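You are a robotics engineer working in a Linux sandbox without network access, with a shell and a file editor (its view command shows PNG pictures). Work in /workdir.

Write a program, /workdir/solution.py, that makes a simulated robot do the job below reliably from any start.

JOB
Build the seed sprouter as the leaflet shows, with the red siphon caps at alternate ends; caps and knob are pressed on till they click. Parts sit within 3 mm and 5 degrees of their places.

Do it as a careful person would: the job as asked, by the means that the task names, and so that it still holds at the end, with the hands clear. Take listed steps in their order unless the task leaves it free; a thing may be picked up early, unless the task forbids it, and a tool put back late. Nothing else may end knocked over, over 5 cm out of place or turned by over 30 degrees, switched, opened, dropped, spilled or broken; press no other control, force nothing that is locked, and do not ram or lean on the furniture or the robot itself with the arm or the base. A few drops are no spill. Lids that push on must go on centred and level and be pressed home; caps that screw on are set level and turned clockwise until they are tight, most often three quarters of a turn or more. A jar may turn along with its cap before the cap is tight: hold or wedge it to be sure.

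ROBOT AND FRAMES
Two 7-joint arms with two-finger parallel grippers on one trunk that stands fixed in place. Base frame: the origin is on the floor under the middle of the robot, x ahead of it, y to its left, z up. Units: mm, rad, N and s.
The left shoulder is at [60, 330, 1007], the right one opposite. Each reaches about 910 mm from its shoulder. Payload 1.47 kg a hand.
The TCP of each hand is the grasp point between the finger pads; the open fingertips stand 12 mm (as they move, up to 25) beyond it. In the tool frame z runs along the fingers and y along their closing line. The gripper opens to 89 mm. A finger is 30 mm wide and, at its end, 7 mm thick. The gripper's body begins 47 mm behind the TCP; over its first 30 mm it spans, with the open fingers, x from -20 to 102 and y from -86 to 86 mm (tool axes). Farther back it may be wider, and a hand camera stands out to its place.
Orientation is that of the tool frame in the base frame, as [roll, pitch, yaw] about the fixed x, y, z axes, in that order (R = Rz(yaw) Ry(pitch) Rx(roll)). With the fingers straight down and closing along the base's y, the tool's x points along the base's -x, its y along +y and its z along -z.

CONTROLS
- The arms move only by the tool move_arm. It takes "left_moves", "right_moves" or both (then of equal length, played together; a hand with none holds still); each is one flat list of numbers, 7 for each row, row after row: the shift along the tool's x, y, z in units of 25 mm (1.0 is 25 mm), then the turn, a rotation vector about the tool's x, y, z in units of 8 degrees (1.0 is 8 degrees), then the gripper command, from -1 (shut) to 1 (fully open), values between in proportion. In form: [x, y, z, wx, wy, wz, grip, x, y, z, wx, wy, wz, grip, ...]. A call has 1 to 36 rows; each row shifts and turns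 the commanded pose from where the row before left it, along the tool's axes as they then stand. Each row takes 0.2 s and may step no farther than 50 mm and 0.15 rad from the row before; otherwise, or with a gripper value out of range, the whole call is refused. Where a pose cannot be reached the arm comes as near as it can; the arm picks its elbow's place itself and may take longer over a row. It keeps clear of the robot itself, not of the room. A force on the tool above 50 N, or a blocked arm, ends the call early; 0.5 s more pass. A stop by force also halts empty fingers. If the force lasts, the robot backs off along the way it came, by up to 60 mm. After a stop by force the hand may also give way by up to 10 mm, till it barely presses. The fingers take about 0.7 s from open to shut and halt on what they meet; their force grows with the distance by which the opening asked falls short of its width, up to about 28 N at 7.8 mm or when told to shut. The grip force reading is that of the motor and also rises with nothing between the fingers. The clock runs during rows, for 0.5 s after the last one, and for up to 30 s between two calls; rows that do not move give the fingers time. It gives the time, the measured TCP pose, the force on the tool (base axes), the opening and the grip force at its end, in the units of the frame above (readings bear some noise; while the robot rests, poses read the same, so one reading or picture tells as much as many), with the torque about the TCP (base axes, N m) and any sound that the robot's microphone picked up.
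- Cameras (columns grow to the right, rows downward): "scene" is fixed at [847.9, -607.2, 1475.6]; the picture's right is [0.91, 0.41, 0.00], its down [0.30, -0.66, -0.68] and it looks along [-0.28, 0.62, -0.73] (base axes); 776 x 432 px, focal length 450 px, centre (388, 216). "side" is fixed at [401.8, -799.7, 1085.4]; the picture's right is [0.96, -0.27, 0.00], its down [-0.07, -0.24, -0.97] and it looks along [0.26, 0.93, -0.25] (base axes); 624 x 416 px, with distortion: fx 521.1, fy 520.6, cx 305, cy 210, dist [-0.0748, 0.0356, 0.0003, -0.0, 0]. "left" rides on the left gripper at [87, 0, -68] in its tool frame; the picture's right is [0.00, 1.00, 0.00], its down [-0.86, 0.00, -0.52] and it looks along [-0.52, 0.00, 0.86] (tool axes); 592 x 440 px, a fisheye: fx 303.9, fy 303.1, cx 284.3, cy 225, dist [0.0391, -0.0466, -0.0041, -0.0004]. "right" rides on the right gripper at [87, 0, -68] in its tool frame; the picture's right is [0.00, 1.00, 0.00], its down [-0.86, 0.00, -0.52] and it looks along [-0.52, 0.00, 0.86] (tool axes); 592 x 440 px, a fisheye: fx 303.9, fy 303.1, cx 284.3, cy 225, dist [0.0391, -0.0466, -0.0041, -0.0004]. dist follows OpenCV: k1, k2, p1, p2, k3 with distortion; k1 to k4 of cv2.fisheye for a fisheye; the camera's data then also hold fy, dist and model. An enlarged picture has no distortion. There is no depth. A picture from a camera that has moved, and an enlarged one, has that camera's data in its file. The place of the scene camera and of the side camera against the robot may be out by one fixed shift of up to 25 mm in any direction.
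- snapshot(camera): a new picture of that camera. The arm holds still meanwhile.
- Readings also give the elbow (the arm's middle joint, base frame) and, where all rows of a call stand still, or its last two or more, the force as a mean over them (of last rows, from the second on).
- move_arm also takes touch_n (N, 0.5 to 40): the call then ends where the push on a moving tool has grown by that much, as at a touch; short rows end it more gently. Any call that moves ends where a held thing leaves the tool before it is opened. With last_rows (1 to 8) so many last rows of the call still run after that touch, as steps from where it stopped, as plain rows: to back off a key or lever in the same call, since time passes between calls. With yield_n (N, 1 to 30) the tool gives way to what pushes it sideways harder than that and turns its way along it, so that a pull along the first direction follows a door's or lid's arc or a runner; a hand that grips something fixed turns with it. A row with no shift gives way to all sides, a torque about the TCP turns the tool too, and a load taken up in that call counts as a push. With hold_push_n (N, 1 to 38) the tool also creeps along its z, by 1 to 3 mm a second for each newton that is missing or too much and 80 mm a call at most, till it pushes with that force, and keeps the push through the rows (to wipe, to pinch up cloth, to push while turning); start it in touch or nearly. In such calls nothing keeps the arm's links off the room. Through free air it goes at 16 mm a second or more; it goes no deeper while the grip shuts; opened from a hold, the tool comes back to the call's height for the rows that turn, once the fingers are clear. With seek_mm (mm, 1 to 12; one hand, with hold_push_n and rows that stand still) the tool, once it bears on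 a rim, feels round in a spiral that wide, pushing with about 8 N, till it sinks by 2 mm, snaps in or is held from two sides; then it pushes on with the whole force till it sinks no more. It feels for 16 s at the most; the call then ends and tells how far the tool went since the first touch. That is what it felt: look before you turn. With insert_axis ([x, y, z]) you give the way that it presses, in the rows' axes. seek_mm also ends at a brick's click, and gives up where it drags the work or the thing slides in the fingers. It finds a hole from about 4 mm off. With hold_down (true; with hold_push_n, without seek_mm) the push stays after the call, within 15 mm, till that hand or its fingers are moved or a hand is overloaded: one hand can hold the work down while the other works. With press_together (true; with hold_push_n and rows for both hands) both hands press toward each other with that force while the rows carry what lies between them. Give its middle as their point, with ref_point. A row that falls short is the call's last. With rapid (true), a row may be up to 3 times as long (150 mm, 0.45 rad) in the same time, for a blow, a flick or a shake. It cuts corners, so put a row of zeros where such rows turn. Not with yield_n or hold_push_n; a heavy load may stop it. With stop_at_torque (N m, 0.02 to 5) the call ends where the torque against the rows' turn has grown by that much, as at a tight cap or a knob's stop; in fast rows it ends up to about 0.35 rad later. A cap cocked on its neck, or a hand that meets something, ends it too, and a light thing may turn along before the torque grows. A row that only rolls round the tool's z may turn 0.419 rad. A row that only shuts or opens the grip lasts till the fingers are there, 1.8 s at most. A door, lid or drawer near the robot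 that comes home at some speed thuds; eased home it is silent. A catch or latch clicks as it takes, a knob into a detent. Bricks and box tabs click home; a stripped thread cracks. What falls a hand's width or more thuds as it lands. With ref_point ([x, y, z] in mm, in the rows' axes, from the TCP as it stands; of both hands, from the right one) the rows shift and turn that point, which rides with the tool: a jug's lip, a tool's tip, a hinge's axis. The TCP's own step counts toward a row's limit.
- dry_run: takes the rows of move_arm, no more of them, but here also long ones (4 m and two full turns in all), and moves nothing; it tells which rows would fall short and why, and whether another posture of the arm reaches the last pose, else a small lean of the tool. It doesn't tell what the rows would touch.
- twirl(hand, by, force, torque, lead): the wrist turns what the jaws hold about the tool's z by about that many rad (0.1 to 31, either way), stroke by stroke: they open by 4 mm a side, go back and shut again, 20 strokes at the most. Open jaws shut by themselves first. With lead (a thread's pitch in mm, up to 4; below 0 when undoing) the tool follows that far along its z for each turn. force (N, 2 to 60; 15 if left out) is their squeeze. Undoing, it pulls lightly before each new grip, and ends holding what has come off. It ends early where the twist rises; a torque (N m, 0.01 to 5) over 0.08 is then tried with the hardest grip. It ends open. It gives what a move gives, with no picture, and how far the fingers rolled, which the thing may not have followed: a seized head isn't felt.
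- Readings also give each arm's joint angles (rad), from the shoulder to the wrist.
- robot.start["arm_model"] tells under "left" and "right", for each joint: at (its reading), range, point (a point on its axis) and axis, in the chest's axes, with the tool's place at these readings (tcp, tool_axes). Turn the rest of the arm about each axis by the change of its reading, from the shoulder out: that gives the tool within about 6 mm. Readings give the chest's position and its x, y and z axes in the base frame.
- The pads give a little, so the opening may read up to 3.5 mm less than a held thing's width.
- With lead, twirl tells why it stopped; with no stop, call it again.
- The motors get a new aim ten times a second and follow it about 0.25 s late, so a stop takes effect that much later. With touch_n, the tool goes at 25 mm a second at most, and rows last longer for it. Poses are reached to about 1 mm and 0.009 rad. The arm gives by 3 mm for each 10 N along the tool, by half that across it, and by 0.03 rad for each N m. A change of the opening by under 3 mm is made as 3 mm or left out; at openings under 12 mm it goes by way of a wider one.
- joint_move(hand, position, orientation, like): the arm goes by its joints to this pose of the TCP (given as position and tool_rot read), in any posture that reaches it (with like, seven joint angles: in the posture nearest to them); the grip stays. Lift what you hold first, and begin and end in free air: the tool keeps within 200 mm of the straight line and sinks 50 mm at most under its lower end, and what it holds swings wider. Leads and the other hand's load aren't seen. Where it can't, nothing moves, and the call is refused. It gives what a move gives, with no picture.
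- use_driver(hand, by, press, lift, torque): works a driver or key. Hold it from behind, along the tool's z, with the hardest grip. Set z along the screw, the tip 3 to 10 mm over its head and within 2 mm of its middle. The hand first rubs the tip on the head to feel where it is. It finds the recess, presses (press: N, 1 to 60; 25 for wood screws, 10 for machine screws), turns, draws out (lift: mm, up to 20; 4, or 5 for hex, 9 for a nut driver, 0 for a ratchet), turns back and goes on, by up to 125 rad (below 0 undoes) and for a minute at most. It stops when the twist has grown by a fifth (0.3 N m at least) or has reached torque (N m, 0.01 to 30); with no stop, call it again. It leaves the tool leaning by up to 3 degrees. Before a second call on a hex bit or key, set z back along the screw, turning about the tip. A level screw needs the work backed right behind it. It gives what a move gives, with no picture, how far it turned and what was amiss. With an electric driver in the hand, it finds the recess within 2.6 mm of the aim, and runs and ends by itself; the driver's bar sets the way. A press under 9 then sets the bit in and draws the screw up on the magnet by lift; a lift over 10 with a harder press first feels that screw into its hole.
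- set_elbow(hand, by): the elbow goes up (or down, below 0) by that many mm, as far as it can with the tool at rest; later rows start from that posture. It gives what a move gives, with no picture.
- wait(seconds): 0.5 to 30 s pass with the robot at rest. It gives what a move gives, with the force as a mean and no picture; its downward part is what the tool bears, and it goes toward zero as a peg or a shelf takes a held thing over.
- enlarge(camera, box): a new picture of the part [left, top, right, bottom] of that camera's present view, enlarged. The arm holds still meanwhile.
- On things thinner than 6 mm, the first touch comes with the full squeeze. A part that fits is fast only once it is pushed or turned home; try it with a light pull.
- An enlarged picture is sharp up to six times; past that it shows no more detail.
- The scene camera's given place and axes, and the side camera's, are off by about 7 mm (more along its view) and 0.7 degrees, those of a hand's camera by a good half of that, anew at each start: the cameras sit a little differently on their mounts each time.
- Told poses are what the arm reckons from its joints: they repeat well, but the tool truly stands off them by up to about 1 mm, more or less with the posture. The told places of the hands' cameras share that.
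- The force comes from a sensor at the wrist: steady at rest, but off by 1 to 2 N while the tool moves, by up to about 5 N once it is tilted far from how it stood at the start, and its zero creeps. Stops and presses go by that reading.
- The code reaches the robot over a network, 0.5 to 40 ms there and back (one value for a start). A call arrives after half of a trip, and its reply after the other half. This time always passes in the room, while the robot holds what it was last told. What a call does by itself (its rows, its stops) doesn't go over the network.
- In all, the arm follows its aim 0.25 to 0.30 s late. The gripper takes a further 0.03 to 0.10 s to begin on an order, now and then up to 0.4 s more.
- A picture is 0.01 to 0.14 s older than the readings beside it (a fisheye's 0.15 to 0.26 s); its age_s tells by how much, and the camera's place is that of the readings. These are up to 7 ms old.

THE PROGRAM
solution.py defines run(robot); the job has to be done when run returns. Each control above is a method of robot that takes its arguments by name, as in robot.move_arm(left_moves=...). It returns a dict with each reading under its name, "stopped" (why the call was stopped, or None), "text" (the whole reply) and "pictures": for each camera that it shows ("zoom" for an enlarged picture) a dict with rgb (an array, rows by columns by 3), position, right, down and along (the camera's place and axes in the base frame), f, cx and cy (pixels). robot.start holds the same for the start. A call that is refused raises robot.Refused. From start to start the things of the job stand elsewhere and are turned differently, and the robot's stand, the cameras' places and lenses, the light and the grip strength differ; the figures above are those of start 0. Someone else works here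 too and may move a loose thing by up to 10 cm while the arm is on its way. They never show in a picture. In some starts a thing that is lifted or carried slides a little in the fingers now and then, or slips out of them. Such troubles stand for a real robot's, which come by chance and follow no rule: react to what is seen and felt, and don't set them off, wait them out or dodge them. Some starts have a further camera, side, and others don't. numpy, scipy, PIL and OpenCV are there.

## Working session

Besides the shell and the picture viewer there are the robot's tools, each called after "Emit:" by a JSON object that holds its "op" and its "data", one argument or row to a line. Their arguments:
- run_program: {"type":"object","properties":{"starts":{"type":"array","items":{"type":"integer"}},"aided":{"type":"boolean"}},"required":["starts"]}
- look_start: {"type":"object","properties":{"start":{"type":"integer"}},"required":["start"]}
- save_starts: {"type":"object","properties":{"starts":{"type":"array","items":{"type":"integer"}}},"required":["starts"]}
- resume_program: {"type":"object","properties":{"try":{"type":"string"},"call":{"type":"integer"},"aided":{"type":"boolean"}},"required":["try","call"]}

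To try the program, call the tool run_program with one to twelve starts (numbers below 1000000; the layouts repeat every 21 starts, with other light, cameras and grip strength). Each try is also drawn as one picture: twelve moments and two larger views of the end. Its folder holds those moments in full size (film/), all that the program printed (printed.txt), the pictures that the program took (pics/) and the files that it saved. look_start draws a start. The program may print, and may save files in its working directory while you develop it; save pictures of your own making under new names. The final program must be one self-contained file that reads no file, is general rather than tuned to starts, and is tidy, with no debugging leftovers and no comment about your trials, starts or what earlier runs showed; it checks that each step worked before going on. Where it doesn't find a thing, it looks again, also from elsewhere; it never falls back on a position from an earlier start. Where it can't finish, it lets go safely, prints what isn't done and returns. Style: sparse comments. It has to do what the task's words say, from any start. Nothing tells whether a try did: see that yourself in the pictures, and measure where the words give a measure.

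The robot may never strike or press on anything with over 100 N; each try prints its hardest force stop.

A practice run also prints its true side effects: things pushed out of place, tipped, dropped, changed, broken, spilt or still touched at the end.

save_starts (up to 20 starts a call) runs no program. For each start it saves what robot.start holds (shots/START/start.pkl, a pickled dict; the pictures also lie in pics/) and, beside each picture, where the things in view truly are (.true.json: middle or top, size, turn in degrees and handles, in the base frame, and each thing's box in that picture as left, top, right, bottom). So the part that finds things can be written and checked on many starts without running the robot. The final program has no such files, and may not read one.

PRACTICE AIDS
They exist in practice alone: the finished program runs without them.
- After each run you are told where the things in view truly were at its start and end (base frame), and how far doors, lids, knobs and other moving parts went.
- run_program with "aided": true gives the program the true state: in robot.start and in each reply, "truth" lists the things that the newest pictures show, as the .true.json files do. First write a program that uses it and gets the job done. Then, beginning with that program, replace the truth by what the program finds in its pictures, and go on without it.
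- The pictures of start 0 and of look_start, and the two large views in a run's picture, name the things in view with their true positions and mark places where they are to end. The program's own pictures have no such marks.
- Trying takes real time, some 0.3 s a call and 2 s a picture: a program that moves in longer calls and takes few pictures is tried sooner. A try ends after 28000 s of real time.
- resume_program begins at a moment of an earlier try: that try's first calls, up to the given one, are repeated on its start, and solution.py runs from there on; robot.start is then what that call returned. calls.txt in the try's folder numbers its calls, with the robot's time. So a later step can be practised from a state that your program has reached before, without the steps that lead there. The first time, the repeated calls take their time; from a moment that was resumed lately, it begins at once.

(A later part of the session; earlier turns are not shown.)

```bash
cd /workdir; ls; wc -l dev/*.py solution.py; ls runs | tail -20
```

```text
__pycache__
dev
pics
runs
shots
solution.py
start0
    89 dev/a_geom.py
   163 dev/b_shapes.py
    40 dev/base0.py
   189 dev/c_vision.py
    72 dev/collect.py
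   216 dev/d_survey.py
   203 dev/e_arm.py
   330 dev/f_plan.py
   533 dev/g_job.py
     8 dev/judge.py
    11 dev/mont.py
    43 dev/plan_test.py
    27 dev/slides.py
    19 dev/slips.py
    32 dev/survey_test.py
    89 dev/t.py
    90 dev/tracer.py
  1813 solution.py
  3967 total
024_start111
024_start114
024_start115
024_start116
024_start17
024_start6
025_start17
026_start17
027_start117
027_start118
027_start119
027_start120
027_start121
027_start122
027_start123
027_start124
027_start126
027_start127
027_start128
027_start17
```

```bash
cd /workdir; cat dev/build.sh; cat dev/g_job.py
```

```text
#!/bin/bash
# build.sh [final]
cd /workdir
if [ "$1" = final ]; then cat dev/[a-h]_*.py | grep -v '#dbg$' > solution.py; else cat dev/[a-h]_*.py dev/tracer.py > solution.py; fi
python3 -m py_compile solution.py && wc solution.py


# The job.

OVERLOOKS = np.array([(-110, -340), (-10, -220), (-110, -80), (-110, 80), (0, 200), (-110, 340), (0, 450)])
DITHER = ((0, 0, 0), (0, 0, 0), (1.3, 0, 0), (-1.3, 0, 0), (0, 1.3, 0), (0, -1.3, 0))
GOOD_FIT, LIFT = 0.28, 15.0


class Job:
    def __init__(self, robot):
        self.robot = robot
        self.arms = [Arm(robot, "right"), Arm(robot, "left")]
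        self.scene = Scene()
        self.done = []
        self.doubtful = []

    # Moving.

    def go(self, arm, T):
        if not arm.load and arm.gap > arm.opening + 20:
            arm.grip(arm.opening)
        way = self.scene.route(arm, T) if self.scene.board is not None else arm.sweep(arm.aim, T)
        if arm.follow(way):
            raise Trouble(f"the {arm.name} hand was stopped on its way")

    def go_home(self, arm):
        if np.linalg.norm(arm.aim[:3, 3] - arm.home[:3, 3]) > 20:
            try:
                self.go(arm, arm.home)
            except Trouble:
                if arm.stopped or arm.tcp[2, 3] < self.scene.skyline() + 70:
                    raise
                arm.unwind()
        if arm.skew.max() > 0.5:
            arm.unwind()

    def travel(self, arm, T):
        for other in self.arms:
            if other is not arm or arm.skew[[0, 2]].max() > 1.5 and not arm.load:
                self.go_home(other)
        self.go(arm, T)

    def clear_pose(self, arm, *poses):
        """The pose nearest above one of those given in which the hand is in reach and well clear of things."""
        for T, rise in itertools.product(poses, range(0, 250, 10)):
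            P = arm.within_reach(raised(T, rise))
            if arm.strain(P) < 1 and gaps(arm.volume(P), self.scene.obstacles(arm.load)).min() > 10:
                return P
        raise Trouble("there is no place to look from")

    def other(self, arm):
        return self.arms[arm is self.arms[0]]

    def nearer_arm(self, xy):
        return min(self.arms, key=lambda arm: np.linalg.norm(arm.shoulder[:2] - xy))

    # Looking.

    def overlook(self, xy):
        arm = self.nearer_arm(xy)
        R = hand_down(180, 31)
        arm.opening = OPEN
        self.travel(arm, arm.within_reach(pose((*xy, 1130) - R @ arm.mount[:3, 3], R)))
        if not arm.calibrated:
            arm.calibrated = arm.calibrate()
        return arm.look()

    def survey(self):
        """Looks the table over, twice if need be, and finds the stack and the parts that are still to be fitted."""
        scene, views = self.scene, []
        wanted = Counter([BASIN, *ORDER]) - Counter(self.done)
        if scene.board is None:
            for arm in self.arms:
                self.go_home(arm)
            views = [self.overlook((600, 300)), self.overlook((600, -200))]
            scene.board = find_board(views)
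        for places in (OVERLOOKS, OVERLOOKS[::-1] * (-1, 1) - (110, 70)):
            for x, y in places:
                xy = apply(scene.board, (x, y, 0))[:2]
                if all(np.linalg.norm(view.eye[:2] - xy) > 60 for view in views):
                    views.append(self.overlook(xy))
            if scene.stack:
                scene.top = find_stack(views, scene.stack[-1], scene.top)
            cloth = find_cloth(views, scene.board)
            found = find_parts(views, scene.board, cloth, wanted, scene.stack_box() if scene.stack else None)
            if scene.stack:
                kind = ORDER[len(self.done) - 1]
                found = find_fallen(views, kind, scene.top, scene.seats(kind)[0][2, 3], scene.stack_boxes()[1:]) + found
            if not wanted - Counter(fit.shape.kind for fit in found):
                break
        found.sort(key=lambda fit: (sum(np.linalg.norm(fit.pose[:2, 3] - xy) < 12 for xy in self.doubtful), -fit.score))
        scene.cloth = GRID[cloth]
        scene.loose = [Part(fit.shape, fit.pose) for kind, count in wanted.items()
                       for fit in [fit for fit in found if fit.shape.kind is kind][:count]]
        note("survey", scene.board[:3, 3], [(f.shape.name, f.pose[:3, 3].round(), f.score) for f in found])  #dbg
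        if not scene.holders:
            scene.holders = [(at_height(part.pose, scene.ground + 4), np.array([6.0, 38, 4]))
                             for part in scene.loose if part.shape is DIVIDER]

    def ground(self, arm):
        """The board's height as this arm knows it, and how uncertain that is."""
        return (self.scene.ground, 2.5) if arm.ground is None else (arm.ground, 0.4)

    def refit(self, arm, part, view):
        """Measures a loose part in a close picture."""
        shape, (ground, doubt) = part.shape, self.ground(arm)
        boxes = [p.shape.box(p.pose) for p in self.scene.loose if p is not part] + self.scene.stack_boxes()
        if abs(part.pose[2, 3] - ground) > 7:
            ground, doubt = part.pose[2, 3], 3
        if shape.round and not part.known:
            fit = fit_round(view, shape.kind, part.pose[:2, 3], ground, doubt, boxes)
        elif tilt_of(part.pose) > 5 and not shape.round or self.scene.astray(part):
            fit = Fit([view], shape, part.pose, spread(8, 5, 4, 5), CLOSE, boxes)
        else:
            trust = spread(8, doubt, 0.5, 5 if len(shape.turns) < 3 else 0.5)
            fit = Fit([view], shape, flat(*part.pose[:2, 3], ground, yaw_of(part.pose)), trust, CLOSE, boxes)
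        if fit.score < 0.6 and not (shape.round or shape is DIVIDER or part.known):
            fit = max(fit, fit_leaning([view], shape, part.pose, boxes, CLOSE), key=lambda fit: fit.score)
        note("refit", shape.name, fit.shape.kind.ways.index(fit.shape), fit.score, fit.count, fit.pose[:3, 3], offset(part.pose, fit.pose) * DEG, view=view, fit=fit)  #dbg
        if fit.score < (GOOD_FIT if shape.round or shape is DIVIDER else 0.43):
            self.doubtful.append(part.pose[:2, 3])
            raise Trouble(f"the {shape.name} is not where it was seen")
        part.shape, part.pose = fit.shape, fit.pose
        if shape is TRAY and not part.known:
            sign = post_end(view, part.pose)
            note("post", sign)  #dbg
            part.known = abs(sign) > 0.12
            if sign < 0:
                part.pose = part.pose @ flat(0, 0, 0, np.pi)
        else:
            part.known = True

    def inspect(self, arm, part, R, aside=0.0):
        """Looks at a loose part from close by, with the hand's axes at R; at a stray divider from the side."""
        shape = part.shape
        top = part.centre + UP * shape.height / 2
        distance = 60 if shape.round else 85 if shape is DIVIDER else 125
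        arm.opening = shape.opening if shape.round else 60 if shape is DIVIDER else OPEN
        sideways = 60 * self.scene.astray(part) * np.sign(R[:, 1] @ (top - arm.shoulder))
        back = aside + 12 * (not shape.round), sideways, distance
        self.travel(arm, self.clear_pose(arm, *(pose(top - axes @ back, axes) for axes in (R, hand_down(180, 20)))))
        self.refit(arm, part, arm.look(shape.corners(part.pose), 14))

    def look_at_stack(self, arm, near):
        """A picture from a place near a pose from which the stack's top shows past the load."""
        scene = self.scene
        rim = apply(scene.top, np.c_[outline(68, 48, 0, 0, 8, 6), np.full(28, scene.stack[-1].height)])
        best = -1, None
        for x, y, z in itertools.product((0, -40, -80, 40), (0, -60, 60, -120, 120), (0, 40)):
            T = raised(shifted(near, unit(near[:3, :2].T * (1, 1, 0)).T @ (x, y)), z)
            safe = not arm.load or not (x or y) or scene.over_board(T @ arm.held, 30)
            if safe and arm.strain(T) < 0.97 and gaps(arm.volume(T), scene.obstacles(arm.load)).min() > 8:
                view = arm.view(arm.lens, T)
                seen = view.shows(view.project(rim), 25) & ~view.hidden(rim, view.hand)
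                best = max(best, (seen.mean() - np.linalg.norm((x, y, z)) / 400, T), key=lambda option: option[0])
        self.travel(arm, near if best[1] is None else best[1])
        return arm.look(rim, 10)

    def fit_top(self, arm, view):
        scene, (ground, doubt) = self.scene, self.ground(arm)
        guess = flat(*scene.top[:2, 3], ground + scene.stack_height(), yaw_of(scene.top))
        fit = Fit([view], scene.stack[-1], guess, spread(5, doubt + 0.3, 0.3, 3), CLOSE[1:])
        note("stack", scene.stack[-1].name, fit.score, fit.count, fit.pose[:3, 3], offset(scene.top, fit.pose) * DEG, view=view, fit=fit)  #dbg
        if fit.score > 0.4:
            scene.top = flat(*fit.pose[:3, 3], yaw_of(fit.pose))
            if arm.axis is None or np.linalg.norm(arm.axis - scene.top[:2, 3]) > 6:
                arm.axis = scene.top[:2, 3] - scene.lean
            scene.lean = scene.top[:2, 3] - arm.axis
        return fit.score > 0.4

    def measure_load(self, arm, suspicious=False):
        """Measures how the held part sits between the pads; a small slide needs clear evidence."""
        shape = arm.load.shape
        if not arm.holds(shape):
            raise Trouble(f"the {shape.name} slipped out of the fingers")
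        guess = arm.tcp @ arm.held
        view = arm.look() if shape.half[0] > 20 else arm.look(shape.corners(guess), 6)
        view.hand = hand_boxes(arm.tcp, shape.width - 1)
        pinch = pose((0, 0, 7 - TIP)) @ arm.held
        fits = [Fit([view], shape, guess, seen_from(pinch, np.diag(np.r_[x, 0.4, z, np.radians([0.7, pitch, 0.7])] ** -2.0)), reaches)
                for x, z, pitch, reaches in ((0.7, 0.3, 0.8, (2, 1.5, 1)), (4, 4, 9, (10, 7, 5, 3, 1.5, 1)))]
        for fit in fits: note("load", shape.name, fit.score, fit.merit, fit.count, arm.gap, offset(np.eye(4), pose((0, 0, 7 - TIP)) @ inv(arm.tcp) @ fit.pose @ inv(arm.held) @ pose((0, 0, TIP - 7))) * DEG, view=view, fit=fit)  #dbg
        if shape.half[0] > 20 and max(fit.score for fit in fits) < 0.22:
            raise Trouble(f"the {shape.name} is not held as planned")
        slid = fits[1].merit > fits[0].merit * (1 if suspicious else 1.2) + 2
        if slid: note("SLID")  #dbg
        arm.held = inv(arm.tcp) @ fits[int(slid)].pose

    # Taking up and putting down.

    def grasp(self, arm, part, G):
        """Pinches a part with the tool at G in its frame, and lifts it.

        Beside a low part the fingers feel for the ground; beside cloth they come in from the free side.
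        """
        scene, shape, rise = self.scene, part.shape, 30
        note("take", shape.name, arm.name, 180 - tilt_of(part.pose @ G), (part.pose @ G)[:3, 3])  #dbg
        arm.opening = shape.opening
        self.travel(arm, raised(part.pose @ G, rise))
        view = arm.look() if shape.half[0] > 20 else arm.look(shape.corners(part.pose), 6)
        self.refit(arm, part, view)
        T = part.pose @ G
        aside = (apply(T, UP * TIP) - part.centre) * (1.6, 1.6, 0)
        aside *= shape.round and (np.linalg.norm(scene.cloth - part.centre[:2], axis=1) < 30).any()
        arm.align(shifted(T, aside + UP * rise), 0.8)
        low = shape.round or shape in (LID, FLAT_DIVIDER)
        if arm.lower(rise - 8 * low, 6, 5):
            raise Trouble(f"the fingers did not come down beside the {shape.name}")
        if shape is FLAT_DIVIDER:
            arm.lower(18, 3, 1.5)
            arm.shift(-UP * 2.5)
        elif low:
            depth = lowest_tip(T) - part.pose[2, 3] - (LID.height if shape is LID else 0)
            if not arm.lower(depth + 19, 3, 1.5):
                raise Trouble(f"the {shape.name} does not rest where it seemed to")
            felt = arm.tcp[2, 3] + depth - T[2, 3]
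            note("felt", felt, part.pose[2, 3] + felt, arm.force)  #dbg
            if shape is CAP and scene.on_board(part) and abs(felt) < 6:
                arm.ground = part.pose[2, 3] + felt
                self.refit(arm, part, view)
            T = at_height(part.pose @ G, T[2, 3] + felt)
            arm.align(T, 0.8)
        arm.grip(0)
        note("gripped", arm.gap, arm.force, offset(T, arm.tcp) * DEG)  #dbg
        if not arm.holds(shape):
            arm.grip(shape.opening)
            raise Trouble(f"the fingers missed the {shape.name}")
        miss = offset(arm.tcp, part.pose @ G)
        arm.load, arm.held = part, nudge(miss * (1, 0, 1, 0, 1, 0)) @ inv(G)
        if arm.follow([shifted(arm.aim, aside + UP * h) for h in (3, LIFT + 10 * (shape is DIVIDER))], step=10):
            raise Trouble(f"the {shape.name} did not come up")

    def prepare(self, part, targets, regrasp=True):
        """Gets a part ready to be brought to one of the targets; gives the arm, the grasp and the tool's last pose."""
        scene, looked, upright = self.scene, [], regrasp and part.shape.round
        for attempt in range(16):
            effort, plan = (np.inf, None) if part.toppled and upright else scene.plan(part, targets, self.arms)
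            arm, G, P, Q = plan or (self.nearer_arm(part.centre[:2]), None, None, None)
            if arm not in looked or not part.known:
                R = (P @ G)[:3, :3] if plan else hand_down(180, 20)
                self.inspect(arm, part, R, 15 * (looked.count(arm) % 3))
                looked.append(arm)
                continue
            if part.toppled and upright:
                self.tip(part)
                continue
            places = scene.handier_places(part, targets, self.arms, effort) if regrasp and targets and effort > REGRASP else []
            if places:
                self.move(part, places)
                regrasp, looked = False, []
            elif plan:
                return arm, inv(part.pose) @ P @ G, Q @ G
            elif regrasp and self.make_room(part) or self.drag(part, targets):
                looked = []
            else:
                break
        raise Trouble(f"no grasp serves for the {part.shape.name}")

    def placing(self, arm, targets):
        """The handiest of the poses that the held part may take."""
        shape = arm.load.shape
        obstacles = self.scene.obstacles(arm.load)
        poses = [T @ S for T in targets for S in shape.turns]
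        costs = [self.scene.effort(arm, T @ inv(arm.held), shape.opening, 45, obstacles) + 0.03 * (i // len(shape.turns))
                 for i, T in enumerate(poses)]
        if min(costs, default=np.inf) == np.inf:
            raise Trouble(f"the {shape.name} can't be set down as it is held")
        return poses[np.argmin(costs)]

    def let_go(self, arm, rise):
        shape = arm.load.shape
        arm.load = None
        arm.grip(shape.opening)
        arm.shift(UP * rise, step=10)

    def set_down(self, arm, T):
        """Lowers the held part until it touches the board, the tool ending in T, and lets it go."""
        part = arm.load
        arm.align(at_height(T, arm.tcp[2, 3]), 1.0)
        arm.lower(arm.tcp[2, 3] - T[2, 3] + 12)
        if arm.tcp[2, 3] > T[2, 3] + 10:
            self.scene.loose.append(Part(part.shape, T @ arm.held))
            raise Trouble(f"something is in the way of the {part.shape.name}")
        part.pose = arm.tcp @ arm.held
        note("put", part.pose[:3, 3], arm.force)  #dbg
        self.let_go(arm, 35)

    def move(self, part, places, regrasp=False):
        arm, G, _ = self.prepare(part, places, regrasp)
        self.grasp(arm, part, G)
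        Q = self.placing(arm, places)
        self.travel(arm, raised(Q @ inv(arm.held), LIFT))
        self.measure_load(arm)
        self.set_down(arm, Q @ inv(arm.held))
        return arm

    def make_room(self, part):
        """Moves the nearest neighbour away from a part; tells whether there was one."""
        scene, box = self.scene, part.shape.box(part.pose)
        apart = {other: gaps([box], [other.shape.box(other.pose)])[0, 0] for other in scene.loose
                 if other is not part and other.shape is not DIVIDER}
        for other in sorted(apart, key=apart.get):
            places = scene.resting_places(other, self.arms, keep_off=[box]) if apart[other] < 50 else []
            if places and scene.plan(other, places, self.arms)[1]:
                self.move(other, places)
                return True
        return False

    def drag(self, part, targets):
        """Slides a low part, under the shut fingers, to where they can get round it; tells whether that was tried."""
        plan = part.shape not in (*CONTAINERS, DIVIDER) and self.scene.dragging(part, targets, self.arms)
        if plan:
            arm, T, way = plan
            note("drag", arm.name, T[:3, 3], T[:3, 2], way)  #dbg
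            arm.opening = 0
            self.travel(arm, raised(T, 25))
            arm.align(raised(T, 25), 1.5)
            arm.lower(35)
            arm.follow([shifted(arm.aim, v) for v in way[1:]], step=5.1, hold_push_n=5)
            arm.aim = raised(arm.tcp, -3)
            arm.shift(UP * 35, step=10)
            part.pose, part.known = shifted(part.pose, way[-1]), False
        return bool(plan)

    def tip(self, part):
        """Turns a cap or knob that isn't upright by a quarter, or brings it to a place where that can be done."""
        scene = self.scene
        plan = scene.on_board(part) and scene.tipping(part, self.arms)
        if plan:
            arm, A, B = plan
            self.grasp(arm, part, inv(part.pose) @ A)
            self.travel(arm, raised(B, LIFT))
            self.set_down(arm, B)
        else:
            places = (T for T in scene.resting_places(part, self.arms, 24)
                      if scene.without(part).tipping(Part(part.shape, T), self.arms))
            self.move(part, list(itertools.islice(places, 4)))
        part.pose, part.known = flat(*part.centre[:2], scene.ground), False

    def hand_over(self, part):
        """Takes a divider that lies flat by its edges and passes it to the other hand; gives that hand."""
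        giver, G, _ = self.prepare(part, [])
        taker = self.other(giver)
        self.grasp(giver, part, G)
        self.measure_load(giver, True)
        A, D, G = self.scene.meeting(giver, taker)
        self.travel(giver, A)
        taker.opening = DIVIDER.opening + 4
        self.go(taker, A @ D @ G @ pose(-UP * 45))
        guess = giver.tcp @ D
        fit = Fit([taker.look(DIVIDER.corners(guess), 8)], DIVIDER, guess, spread(2, 2, 3, 3), CLOSE[1:],
                  hand_boxes(giver.tcp, giver.gap))
        note("offered", fit.score, fit.count, offset(guess, fit.pose) * DEG, view=taker.look(DIVIDER.corners(guess), 8), fit=fit)  #dbg
        B = (fit.pose if fit.score > GOOD_FIT else guess) @ G
        taker.align(B @ pose(-UP * 20))
        if not giver.holds(FLAT_DIVIDER) or taker.follow([taker.aim @ pose(UP * 20)], step=4, touch_n=5):
            taker.follow([taker.aim @ pose(-UP * 45)], step=10)
            raise Trouble("the divider was not passed on")
        taker.grip(0)
        part.shape, part.pose = DIVIDER, B @ inv(G)
        taker.load, taker.held, giver.load = part, inv(G), None
        giver.grip(FLAT_DIVIDER.opening)
        giver.follow([giver.aim @ pose(-UP * 50)], step=10)
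        self.measure_load(taker, True)
        return taker

    # Fitting.

    def insert(self, arm, T, hover):
        """Lowers the held part onto its seat, the tool ending in T; tells whether it went home."""
        shape = arm.load.shape
        entry = {CAP: 15, DIVIDER: 34, KNOB: 15}.get(shape, 10)
        self.travel(arm, raised(T, hover))
        arm.align(raised(T, hover), 1.0)
        if not arm.holds(shape) or arm.lower(hover - entry, 5, 5):
            return False
        arm.align(raised(T, entry))
        arm.heard = ""

        def seated():
            return arm.tcp[2, 3] - T[2, 3] < (3.5 if shape.round else 2)

        def clicked():
            return "snap" in arm.heard or "click" in arm.heard

        touched = arm.lower(entry + 7, 4, 1.5)
        note("touch", shape.name, arm.tcp[:3, 3] - T[:3, 3], arm.force)  #dbg
        if not (touched and (seated() or arm.press(12 if shape.round else 5, seated))):
            return False
        home = not shape.round or arm.press(34, clicked)
        note("pressed", shape.name, home, arm.tcp[:3, 3] - T[:3, 3], arm.force)  #dbg
        return home

    def fit_on(self, arm, seen):
        """Sets the held part in its place on the stack, which the arm may just have seen; gives that place."""
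        scene, shape = self.scene, arm.load.shape
        hover = {CAP: 45, DIVIDER: 48, KNOB: 28}.get(shape, 30)
        for attempt, dither in enumerate(DITHER):
            Q = self.placing(arm, scene.seats(shape))
            seat, above = inv(scene.top) @ Q, raised(Q @ inv(arm.held), hover)
            if seen and not attempt:
                self.travel(arm, above)
            elif not self.fit_top(arm, self.look_at_stack(arm, above)):
                raise Trouble("the stack is not where it was seen")
            self.measure_load(arm, attempt > 0)
            Q = scene.top @ seat
            T = Q @ inv(arm.held) @ pose(dither)
            if self.insert(arm, T, hover) and arm.holds(shape):
                if shape in (*STACKED, KNOB):
                    plumb = -np.clip(scene.lean, -len(scene.stack), len(scene.stack))
                    note("plumb", plumb)  #dbg
                    Q, scene.lean = shifted(Q, (*plumb, 0)), scene.lean + plumb
                    with contextlib.suppress(Trouble):
                        arm.align(at_height(Q @ inv(arm.held), arm.tcp[2, 3]), 0.4)
                self.let_go(arm, hover)
                return Q
            note("RETRY")  #dbg
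            arm.follow([at_height(arm.aim, T[2, 3] + hover)], step=10)
        raise Trouble(f"the {shape.name} does not go home")

    def check(self, arm, part):
        """Looks whether a part that was let go has stayed on its seat, and notes where it is if not."""
        scene, shape, seat = self.scene, part.shape, part.pose
        before = scene.top, scene.stack
        if shape in STACKED:
            scene.top, scene.stack = seat, [*scene.stack, shape]
            boxes, trust, limit = [], spread(3, 3, 3, 3), 2.8
        else:
            boxes, trust, limit = scene.stack_boxes()[1:], spread(2, 1.5, 1, 1), 4.5
        for rise in (20, 60):
            view = self.look_at_stack(arm, raised(arm.aim, rise))
            fit = Fit([view], shape, seat, trust, CLOSE[2:], boxes)
            note("check", shape.name, fit.score, fit.count, offset(seat, fit.pose) * DEG, view=view, fit=fit)  #dbg
            if fit.score > 0.2 and max(fit.pose[2, 3] - seat[2, 3], tilt_of(fit.pose)) < limit:
                return True
        scene.top, scene.stack = before
        if fit.score < GOOD_FIT:
            raise Trouble(f"the {shape.name} did not stay in its place")
        part.pose = fit.pose
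        return False

    # The steps.

    def set_up_basin(self):
        scene = self.scene
        basin = next((part for part in scene.loose if part.shape is BASIN), None)
        if not basin:
            raise Trouble("the drip basin is not in sight")
        site, in_way = scene.building_site(basin, self.arms)
        for part in in_way:
            self.move(part, scene.resting_places(part, self.arms, keep_off=[BASIN.box(site)]))
        arm = self.move(basin, [site], True)
        self.inspect(arm, basin, arm.aim[:3, :3])
        if tilt_of(basin.pose) > 3 or np.linalg.norm(basin.pose[:2, 3] - site[:2, 3]) > 15:
            raise Trouble("the drip basin does not stand in its place")
        scene.loose.remove(basin)
        scene.stack, scene.top = [BASIN], flat(*basin.pose[:3, 3], yaw_of(basin.pose))

    def add(self, shape):
        scene = self.scene
        part = next(iter(scene.nearest(shape)), None)
        if not part:
            raise Trouble(f"no {shape.name} is in sight")
        for _ in range(2):
            if part.shape is FLAT_DIVIDER:
                arm, seen = self.hand_over(part), False
            else:
                arm, G, T = self.prepare(part, scene.seats(shape))
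                seen = shape in STACKED and self.fit_top(arm, self.look_at_stack(arm, raised(T, 60)))
                self.grasp(arm, part, G)
            part.pose = self.fit_on(arm, seen)
            scene.loose.remove(part)
            if self.check(arm, part):
                scene.divided = shape in (DIVIDER, CAP)
                return
            scene.loose.append(part)
        raise Trouble(f"the {shape.name} does not stay in its place")

    def put_away(self, arm):
        """Frees a hand of its load, wherever that sits between the fingers, just above the board."""
        with contextlib.suppress(Trouble):
            Q = self.placing(arm, self.scene.resting_places(arm.load, [arm], 12))
            self.travel(arm, raised(Q @ inv(arm.held), 25))
        arm.lower(lowest_tip(arm.tcp) - self.scene.ground + 8)
        self.let_go(arm, 35)

    def free_hands(self):
        for arm in self.arms:
            if arm.gap < 1.2:
                arm.load = None
            with contextlib.suppress(Trouble):
                if arm.aim[2, 3] < 1000:
                    arm.follow([arm.within_reach(raised(arm.aim, 40))], step=10)
            if arm.load:
                self.put_away(arm)

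    def build(self):
        steps = [BASIN, *ORDER]
        failures, known = 0, False
        while len(self.done) < len(steps):
            shape = steps[len(self.done)]
            try:
                if not known:
                    self.free_hands()
                    self.survey()
                known = False
                if shape is BASIN:
                    self.set_up_basin()
                else:
                    self.add(shape)
                self.done.append(shape)
                self.scene.failed, failures, known = [], 0, True
            except (Trouble, self.robot.Refused) as trouble:
                note("TROUBLE", trouble)  #dbg
                print("trouble:", trouble)  #dbg
                self.scene.failed += [arm.aim for arm in self.arms]
                failures += 1
                if failures > 6:
                    left = ", ".join(shape.name for shape in steps[len(self.done):])
                    print(f"Stopped, as {trouble}. Not fitted: {left}.")
                    return

    def withdraw(self):
        for step in (self.free_hands, self.free_hands, *(functools.partial(self.go_home, arm) for arm in self.arms)):
            with contextlib.suppress(Trouble, self.robot.Refused):
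                step()


def run(robot):
    job = Job(robot)
    job.build()
    job.withdraw()
```

```bash
cd /workdir; cat dev/a_geom.py dev/b_shapes.py dev/e_arm.py
```

```text
"""Builds the seed sprouter: basin, three trays with cap and divider, tank, lid and knob."""
import contextlib
import copy
import functools
import itertools
from collections import Counter

import cv2
import numpy as np
from scipy.ndimage import maximum_filter1d
from scipy.spatial.transform import Rotation

UP = np.array([0.0, 0.0, 1.0])
TURN = 2 * np.pi


def unit(v):
    return v / np.maximum(np.linalg.norm(v, axis=-1, keepdims=True), 1e-12)


def rot(v):
    return Rotation.from_rotvec(np.asarray(v, float)).as_matrix()


def rotvec(R):
    return Rotation.from_matrix(R[:3, :3]).as_rotvec()


def pose(p=(0, 0, 0), R=None):
    T = np.eye(4)
    T[:3, 3] = p
    if R is not None:
        T[:3, :3] = R
    return T


def flat(x, y, z, yaw=0.0):
    return pose((x, y, z), rot(UP * yaw))


def inv(T):
    return pose(-T[:3, :3].T @ T[:3, 3], T[:3, :3].T)


def apply(T, P):
    return np.asarray(P, float) @ T[:3, :3].T + T[:3, 3]


def nudge(d):
    return pose(d[:3], rot(d[3:]))


def offset(A, B):
    """The shift and turn from A to B, in A's axes."""
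    D = inv(A) @ B
    return np.r_[D[:3, 3], rotvec(D)]


def shifted(T, v):
    return pose(T[:3, 3] + v, T[:3, :3])


def raised(T, h):
    return shifted(T, UP * h)


def at_height(T, z):
    return raised(T, z - T[2, 3])


def yaw_of(T):
    return np.arctan2(T[1, 0] - T[0, 1], T[0, 0] + T[1, 1])


def tilt_of(T):
    return np.degrees(np.arccos(np.clip(T[2, 2], -1, 1)))


def wrap(a, period=TURN):
    return (a + period / 2) % period - period / 2


def hand_down(yaw, lean=0.0):
    """Tool axes with the fingers down; a positive lean raises the camera's side (degrees)."""
    return rot(UP * np.radians(yaw)) @ np.diag([-1.0, 1.0, -1.0]) @ rot((0, np.radians(lean), 0))


class Trouble(Exception):
    """A step did not go as planned."""


# Parts. Each has its origin in the middle of its underside, z up; a tray's post is at its +x end.

def outline(a, b, r, arcs, along_x, along_y):
    """Corner points of a rounded rectangle with half sizes a and b, anticlockwise."""
    centres = np.array([(1, 1), (-1, 1), (-1, -1), (1, -1), (1, 1)]) * (a - r, b - r)
    points = []
    for k in range(4):
        turns = (k + np.arange(arcs + 1) / max(arcs, 1)) * np.pi / 2
        arc = r * np.c_[np.cos(turns), np.sin(turns)]
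        steps = along_y if k % 2 else along_x
        points += list(centres[k] + arc[:-1])
        points += [centres[k] + (centres[k + 1] - centres[k]) * i / steps + arc[-1] for i in range(steps)]
    return np.array(points)


def lofted(rings, arcs, along_x=0, along_y=0):
    """Edges of the surface through the rings (a, b, r, z, kind), listed from the bottom up and inward.

    An edge is (start, end, normal of one face, normal of the other, sharp, within the outline).
    """
    V = np.array([np.c_[p, np.full(len(p), z)] for a, b, r, z, _ in rings
                  for p in [outline(a, b, r, arcs, along_x, along_y)]])
    W = np.roll(V, -1, axis=1)
    N = unit(np.cross(W[:-1] - V[:-1], V[1:] - V[:-1]))
    ends = np.broadcast_to(UP, V[:1].shape)
    N = np.concatenate([-ends, N, ends])
    edges = []
    for i, (*_, kind) in enumerate(rings):
        for j in range(V.shape[1]):
            if kind != "hidden":
                edges.append((V[i, j], W[i, j], N[i, j], N[i + 1, j], kind != "smooth", kind == "inner"))
            if i and kind != "inner" and "hidden" != kind and N[i, j] @ N[i, j - 1] < 0.9999:
                count = int(np.ceil(np.linalg.norm(V[i, j] - V[i - 1, j]) / 7))
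                cuts = np.linspace(V[i - 1, j], V[i, j], count + 1)
                edges += [(p, q, N[i, j - 1], N[i, j], arcs == 0, False) for p, q in zip(cuts, cuts[1:])]
    return edges


def turned(profile, arcs):
    return lofted([(r, r, r, z, kind) for r, z, kind in profile], arcs)


def container(foot, height):
    return lofted([(68, 48, 8, foot, "sharp"), (68, 48, 8, height, "sharp"),
                   (66.3, 46.3, 6.3, height, "inner"), (65, 45, 5, height - 1.3, "inner"),
                   (65, 45, 5, foot + 2, "hidden")], 3, 10, 7)


def lid_edges():
    edges = lofted([(68, 48, 8, 5, "sharp"), (68, 48, 8, 8, "sharp")], 3, 10, 7)
    for x in (-52, -46, -40, -34, 34, 40, 46, 52):
        for side in (-1, 1):
            for y in (-15, -5, 5):
                p = np.array([x + side * 1.0, y, 8.0])
                edges.append((p, p + (0, 10, 0), UP, np.array([-side * 0.01, 0, -1.0]), True, False))
    return edges


def finger_edges():
    """The outline of the open fingers in the tool frame, as the hand's camera sees it."""
    lines = [((15, 52.1, 8), (15, 52.1, -7), (0, 1, 0), (1, 0, 0)),
             ((13.8, 47.2, 11.7), (13.8, 51, 11.7), (0, 0, 1), (1, 0, 0)),
             ((10, 44.6, 10.8), (-10, 44.6, 10.8), (0, 0, 1), (0, -1, 0)),
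             ((-14.6, 44.6, 6), (-14.6, 44.6, -22), (-1, 0, 0), (0, -1, 0))]
    edges = []
    for mirror in ((1, 1, 1), (1, -1, 1)):
        for a, b, n1, n2 in np.array(lines, float) * mirror:
            cuts = np.linspace(a, b, 6)
            edges += [(p, q, n1, n2, True, False) for p, q in zip(cuts, cuts[1:])]
    return edges


OPEN, TIP, PAD = 88.8, 25.2, 14.0
LEANS = {lean: abs(lean) / 25 for lean in (0, 8, -8, 16, -16, 24, -24, 32, 40)}


class Shape:
    """A kind of part, lying one way up. Its grips are (x, y, fingertips' height, tool's yaw, room on the pads, cost)."""

    def __init__(self, name, colour, half, height, edges, grips=(), width=3.0, symmetry=2):
        self.name, self.colour, self.height = name, colour, height
        self.half = np.array([*half, height / 2])
        self.middle = UP * height / 2
        self.start, self.end, self.n1, self.n2, self.sharp, self.inner = map(np.array, zip(*edges))
        self.grips, self.width, self.leans = grips, width, LEANS
        self.opening = min(width + (12 if min(half) < 13 else 15), OPEN)
        self.turns = [flat(0, 0, 0, TURN * k / symmetry) for k in range(symmetry)]
        self.round = max(half) < 20
        self.kind, self.frame, self.ways = self, np.eye(4), [self]

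    def toppled(self, degrees, grips, width, symmetry):
        """Adds the way the part lies when it is tipped about its y axis."""
        R = rot((0, np.radians(degrees), 0))
        low, high = (self.start @ R.T).min(0), (self.start @ R.T).max(0)
        frame = pose(-np.r_[(low + high)[:2] / 2, low[2]], R)
        edges = zip(apply(frame, self.start), apply(frame, self.end), self.n1 @ R.T, self.n2 @ R.T, self.sharp, self.inner)
        shape = Shape(self.name, self.colour, (high - low)[:2] / 2, (high - low)[2], edges, grips, width, symmetry)
        shape.kind, shape.frame = self, frame
        self.ways.append(shape)
        return shape

    def box(self, T, margin=0.0):
        return T @ pose(self.middle), self.half + margin

    def corners(self, T):
        return apply(T, self.middle + self.half * list(itertools.product((-1, 1), repeat=3)))


def wall_grips(z, places):
    ends = [(x, y, z, yaw, 0, abs(y) / 30) for x in (-66.5, 66.5) for y in (0, -22, 22) for yaw in (90, 270)]
    return ends + [(x, y, z, yaw, 0, 0) for x in places for y in (-46.5, 46.5) for yaw in (0, 180)]


def pinches(z, room, yaws=(0,)):
    """Grips on a small part, with the middle of the pads or near one of their sides."""
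    return [(d * np.cos(np.radians(yaw)), d * np.sin(np.radians(yaw)), z, yaw, room * (d == 0), abs(d) / 9)
            for d in (0, -9.5, 9.5) for yaw in yaws]


BASIN = Shape("drip basin", "white", (68, 48), 40, container(0, 40), wall_grips(22, (0,)))
TRAY = Shape("seed tray", "green", (68, 48), 38, container(5, 38), wall_grips(21, (-30, 30)), symmetry=1)
TANK = Shape("water tank", "blue", (68, 48), 38, container(5, 38), wall_grips(21, (0,)))
LID = Shape("lid", "white", (68, 48), 8, lid_edges(), [(0, 0, 8.3, yaw, 8, 0) for yaw in range(0, 180, 30)], 8)
DIVIDER = Shape("divider", "white", (1.5, 44.5), 24,
                lofted([(0.95, 42.6, 0, 0, "sharp"), (1.5, 44.6, 0, 2, "smooth"),
                        (1.5, 44.6, 0, 22, "smooth"), (0.95, 42.6, 0, 24, "sharp")], 0, 2, 10),
                [(0, y, 10.5, 90, 0, abs(y) / 30) for y in (0, -18, 18)])
CAP = Shape("siphon cap", "red", (8, 8), 16, turned([(8, 0, "sharp"), (8, 14, "sharp"), (6, 16, "sharp")], 3),
            pinches(3, 6), 16, 24)
KNOB = Shape("knob", "green", (13, 13), 22,
             turned([(10.8, 0, "sharp"), (12.8, 11, "smooth"), (13, 17.7, "smooth"), (12, 19.5, "smooth"),
                     (5.4, 21.8, "smooth")], 8), pinches(4, 4), 26, 24)
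CAP.toppled(180, pinches(3, 6), 16, 24)
CAP.toppled(90, pinches(1.5, 4, (0, 90, 180, 270)), 16, 1)
KNOB.toppled(180, pinches(3, 4), 26, 24)
KNOB.toppled(80, pinches(4, 4, (0, 180)), 26, 1)
FLAT_DIVIDER = DIVIDER.toppled(90, [(0, y, 0.2, 90, 0, 0) for y in (-28, 28)], 24, 2)
FLAT_DIVIDER.leans = {8: 0, -8: 0, 16: 0.7, -16: 0.7}
LID.leans = {lean: 5 * cost for lean, cost in LEANS.items()}
FINGERS = Shape("fingers", "black", (15, 52), 24, finger_edges())
BOARD = Shape("board", "wood", (150, 410), 16,
              lofted([(150, 410, 6, 0, "sharp"), (150, 410, 6, 16, "sharp")], 1, 12, 32))
CONTAINERS, STACKED = (BASIN, TRAY, TANK), (TRAY, TANK, LID)
POST = np.array([44.0, 0.0, 17.3])
FOOT, FLOOR, PIN_TOP = 5.0, 7.4, 19.0


def tip_reach(gap):
    """How far the fingertips stand beyond the TCP."""
    return np.interp(gap, (25, 45, 65, 80, 89), (25.2, 23.9, 20.5, 16, 12))


def hand_boxes(T, gap):
    """Boxes round what the hand's own camera sees of it."""
    tip = tip_reach(gap)
    parts = [((0, 0, -80), (34, 90, 35))]
    for side in (-1, 1):
        parts += [((0, side * (gap / 2 + 4.2), tip - 21), (15.5, 3.8, 21.5)),
                  ((0, side * (gap / 2 + 7), tip - 29), (12, 6.5, 21.5)),
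                  ((0, side * (gap / 2 + 28), tip - 62), (13, 28, 22))]
    return [(T @ pose(centre), np.array(half, float)) for centre, half in parts]


# The arms.

ROW = np.r_[[25.0] * 3, [np.radians(8)] * 3]
WRIST, WRIST_OFFSET, UPPER_ARM, FOREARM = 247.0, 76.0, 297.7, 351.2
HOME_JOINTS = [0.0, -0.7, 0.0, 2.43, 0.0, 1.24, 0.0]


def gaps(first, second):
    """The distance (at least) between each box of one list and each of another; below 0 where they overlap."""
    (A, p), (B, q) = (map(np.array, zip(*boxes)) for boxes in (first, second))
    R = np.einsum("nji,mjk->nmki", A[:, :3, :3], B[:, :3, :3])
    t = np.einsum("nji,nmj->nmi", A[:, :3, :3], B[:, :3, 3] - A[:, None, :3, 3])
    own = np.broadcast_to(np.eye(3), R.shape)
    crossed = np.cross(own[:, :, :, None], R[:, :, None]).reshape(*t.shape[:2], 9, 3)
    axes = np.concatenate([own, R, unit(crossed + 1e-6)], 2)
    apart = np.abs(axes @ t[..., None]) - np.abs(axes) @ p[:, None, :, None]
    return (apart - np.abs(axes @ R.swapaxes(2, 3)) @ q[..., None]).max((2, 3))


def between(A, B, step, turn=0.13):
    """Poses on the straight way from A to B, without A."""
    shift, w = B[:3, 3] - A[:3, 3], offset(A, B)[3:]
    count = int(np.ceil(max(np.linalg.norm(shift) / step, np.linalg.norm(w) / turn, 0.5)))
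    return [pose(A[:3, 3] + shift * t, A[:3, :3] @ rot(w * t)) for t in np.arange(1, count + 1) / count]


class Arm:
    def __init__(self, robot, name):
        self.robot, self.name = robot, name
        self.side = 1 if name == "left" else -1
        start = robot.start
        chest = pose(start["chest position"], np.array(start["chest axes"]).T)
        self.shoulder = apply(chest, start["arm_model"][name]["point"][0])
        self.home = pose(self.shoulder + (320, 0, 50), hand_down(180, 10))
        self.heard = ""
        self.read(start)
        self.aim, self.opening = self.tcp, OPEN
        self.lens = start["pictures"][name]
        self.mount = inv(self.tcp) @ camera_pose(self.lens)
        self.balance, self.calibrated = 1.0, False
        self.load, self.held = None, None
        self.ground, self.axis = None, None

    def read(self, reply):
        own = {key.split("_", 1)[1]: value for key, value in reply.items() if key.startswith(self.name + "_")}
        self.tcp = pose(own["position"], Rotation.from_euler("xyz", own["tool_rot"]).as_matrix())
        self.force, self.gap = np.array(own["contact_force"]), own["finger_gap"]
        self.skew = np.abs(np.subtract(own["joint angles"], HOME_JOINTS))
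        self.stopped = reply["stopped"]
        self.heard += str(reply.get("heard") or "")
        if reply.get("heard"): note("HEARD", reply["heard"])  #dbg

    def twist(self, T):
        """The roll of the wrist, from where the camera points at the shoulder."""
        x, y, _ = apply(inv(T), self.shoulder)
        return self.side * np.arctan2(y, x) % TURN

    def strain(self, T):
        """How near a pose is to the arm's limits: 0 is easy, 1 is out of reach."""
        x, y, z = apply(inv(T), self.shoulder)
        out, along = np.hypot(x, y) - WRIST_OFFSET, -z - WRIST
        stretch = np.clip(np.hypot(out, along), 200, UPPER_ARM + FOREARM - 1)
        bend = np.arctan2(out, along) - np.arccos((FOREARM ** 2 + stretch ** 2 - UPPER_ARM ** 2) / (2 * FOREARM * stretch))
        twist = np.degrees(self.twist(T))
        return max(ramp(stretch, 590, 640), ramp(stretch, 300, 240), ramp(bend, 0.85, 0.55), ramp(abs(twist - 170), 95, 148))

    def within_reach(self, T):
        """The pose itself, or the same one drawn in toward the shoulder until the arm can take it."""
        inward = unit((self.shoulder - T[:3, 3]) * (1, 1, 0))
        nearer = (shifted(T, inward * d) for d in range(0, 200, 8))
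        return next((P for P in nearer if self.strain(P) < 0.97), T)

    def bulk(self, T):
        """Boxes round the hand behind its fingers, its camera, the wrist and the forearm."""
        parts = [((69, 0, -98), (49, 28, 52)), ((-5, 0, -115), (47, 60, 38)), ((0, 0, -225), (48, 48, 75))]
        inward = unit(apply(inv(T), self.shoulder) * (1, 1, 0))
        wrist = apply(T, inward * WRIST_OFFSET - UP * WRIST)
        x, y, _ = self.shoulder - wrist
        forearm = flat(*wrist, np.arctan2(y, x)) @ pose((110, 0, 0)), np.array([160.0, 50, 50])
        return [forearm, *((T @ pose(c), np.array(half, float)) for c, half in parts)]

    def body(self, T, gap):
        return hand_boxes(T, gap)[1:] + self.bulk(T)

    def volume(self, T):
        return self.body(T, max(self.gap, self.opening)) + self.carried(T)

    def carried(self, T):
        return [self.load.shape.box(T @ self.held)] if self.load else []

    def sweep(self, A, B):
        """Poses from A to B that turn the way round which the wrist allows."""
        bearing = [np.arctan2(*(T[:3, 3] - self.shoulder)[1::-1]) for T in (A, B)]
        about = self.side * (self.twist(B) - self.twist(A)) + bearing[1] - bearing[0]
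        about += wrap(yaw_of(B @ inv(A)) - about)
        rest = rotvec((rot(UP * about) @ A[:3, :3]).T @ B[:3, :3])
        shift = B[:3, 3] - A[:3, 3]
        count = int(max(np.linalg.norm(shift) / 34, (abs(about) + np.linalg.norm(rest)) / 0.12)) + 1
        return [pose(A[:3, 3] + shift * t, rot(UP * about * t) @ A[:3, :3] @ rot(rest * t))
                for t in np.arange(1, count + 1) / count]

    def rows(self, way):
        grip = 2 * self.opening / OPEN - 1
        rows = [np.r_[offset(A, B) / ROW, grip] for A, B in zip([self.aim, *way], way)]
        return [{self.name + "_moves": np.concatenate(rows[i:i + 36]).tolist()} for i in range(0, len(rows), 36)]

    def follow(self, poses, step=45.0, rest=2, **options):
        """Moves through the poses; tells whether something stopped the hand."""
        way = [self.aim]
        for T in poses:
            way += between(way[-1], T, step)
        for rows in self.rows(way[1:] + way[-1:] * rest):
            self.read(self.robot.move_arm(**rows, **options))
            if self.stopped:
                break
        self.aim = way[-1]
        if self.stopped:
            passed = [T for A, B in zip(way, way[1:] + way[-1:]) for T in between(A, B, step / 12, 0.02)]
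            self.aim = min(passed, key=lambda T: np.linalg.norm(T[:3, 3] - self.tcp[:3, 3]))
        miss = offset(self.aim, self.tcp)
        note("move", self.name, way[-1][:3, 3], miss * DEG, self.force, self.gap, (self.stopped or "")[:70], options)  #dbg
        if np.linalg.norm(miss[:3]) > 9 + 1.3 * np.linalg.norm(self.force) or np.linalg.norm(miss[3:]) > 0.08:
            note("STRAYED")  #dbg
            self.aim = self.tcp
            if not self.stopped:
                raise Trouble(f"the {self.name} arm fell short")
        return bool(self.stopped)

    def unwind(self):
        """Goes home by the joints, into the posture from which the arm reaches best."""
        angles = Rotation.from_matrix(self.home[:3, :3]).as_euler("xyz").tolist()
        self.read(self.robot.joint_move(hand=self.name, position=self.home[:3, 3].tolist(), orientation=angles,
                                        like=HOME_JOINTS))
        self.aim = self.tcp if self.stopped else self.home
        note("unwind", self.name, offset(self.home, self.tcp) * DEG, self.skew, self.stopped)  #dbg

    def shift(self, v, **options):
        return self.follow([shifted(self.aim, v)], **options)

    def lower(self, distance, force=3.0, step=2.0):
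        return self.shift(-UP * distance, step=step, rest=1, touch_n=force)

    def align(self, T, tolerance=0.5):
        """Goes to a pose close by, and corrects what the joints fall short of it."""
        for _ in range(3):
            miss = offset(self.tcp, T)
            if np.linalg.norm(miss[:3] * (1, 1, 0.5)) < tolerance and np.linalg.norm(miss[3:]) < 0.012:
                return
            if self.follow([self.aim @ nudge(miss)], step=15.0):
                raise Trouble("the hand met something")

    def press(self, limit, done):
        """Presses down by steps, giving way sideways, until done() or the force is at its limit; then eases off."""
        rest, start = self.force, self.aim
        inward = unit(self.shoulder[:2] - start[:2, 3])
        step = np.clip(limit / 8, 1, 2.5)
        for _ in range(25):
            push = self.force - rest
            if done() or push[2] > limit:
                break
            self.shift(np.r_[push[:2] / 3.5 + 0.12 * step * inward * (push[2] > 2), -step], rest=1)
        reached = done()
        self.follow([at_height(start, self.tcp[2, 3])], step=4.0)
        return reached or done()

    def grip(self, opening):
        self.opening = opening
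        self.follow([], rest=3)

    def holds(self, shape):
        return -min(2.0, shape.width / 2) < self.gap - shape.width < 1.5

    def view(self, picture, T):
        hand = hand_boxes(T, self.gap) + self.carried(T)
        return View(picture, T @ self.mount, hand, self.balance)

    def picture(self, points=None, margin=0.0):
        """A picture from the hand's camera; enlarged to the points, with a margin in mm, if any are given."""
        if points is None:
            return self.robot.snapshot(camera=self.name)["pictures"][self.name]
        whole = self.view(self.lens, self.tcp)
        size = np.array(whole.rgb.shape[1::-1])
        uv = np.clip(whole.project(points), 0, size)
        half = np.ptp(uv, axis=0).max() / 2 + margin * self.lens["f"] / np.linalg.norm(points - whole.eye, axis=1).mean()
        half = int(np.clip(half, 38, size[1] / 2))
        u, v = np.clip((uv.min(0) + uv.max(0)) / 2, half, size - half).astype(int).tolist()
        return self.robot.enlarge(camera=self.name, box=[u - half, v - half, u + half, v + half])["pictures"]["zoom"]

    def look(self, points=None, margin=0.0):
        return self.view(self.picture(points, margin), self.tcp)

    def calibrate(self):
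        """Finds how the camera sits on its mount from the outline of the open fingers, and its colour cast."""
        picture = self.picture(apply(self.tcp, FINGERS.start), 8)
        self.balance = white_balance(self.picture()["rgb"])
        fit = Fit([View(picture, self.mount, (), self.balance)], FINGERS, np.eye(4), spread(8, 8, 0.4, 0.4), (12, 8, 5, 3, 1.5, 1))
        note("fingers", self.name, fit.score, offset(np.eye(4), fit.pose) * DEG)  #dbg
        if fit.score < 0.55:
            return False
        self.mount = inv(fit.pose) @ self.mount
        return True
```

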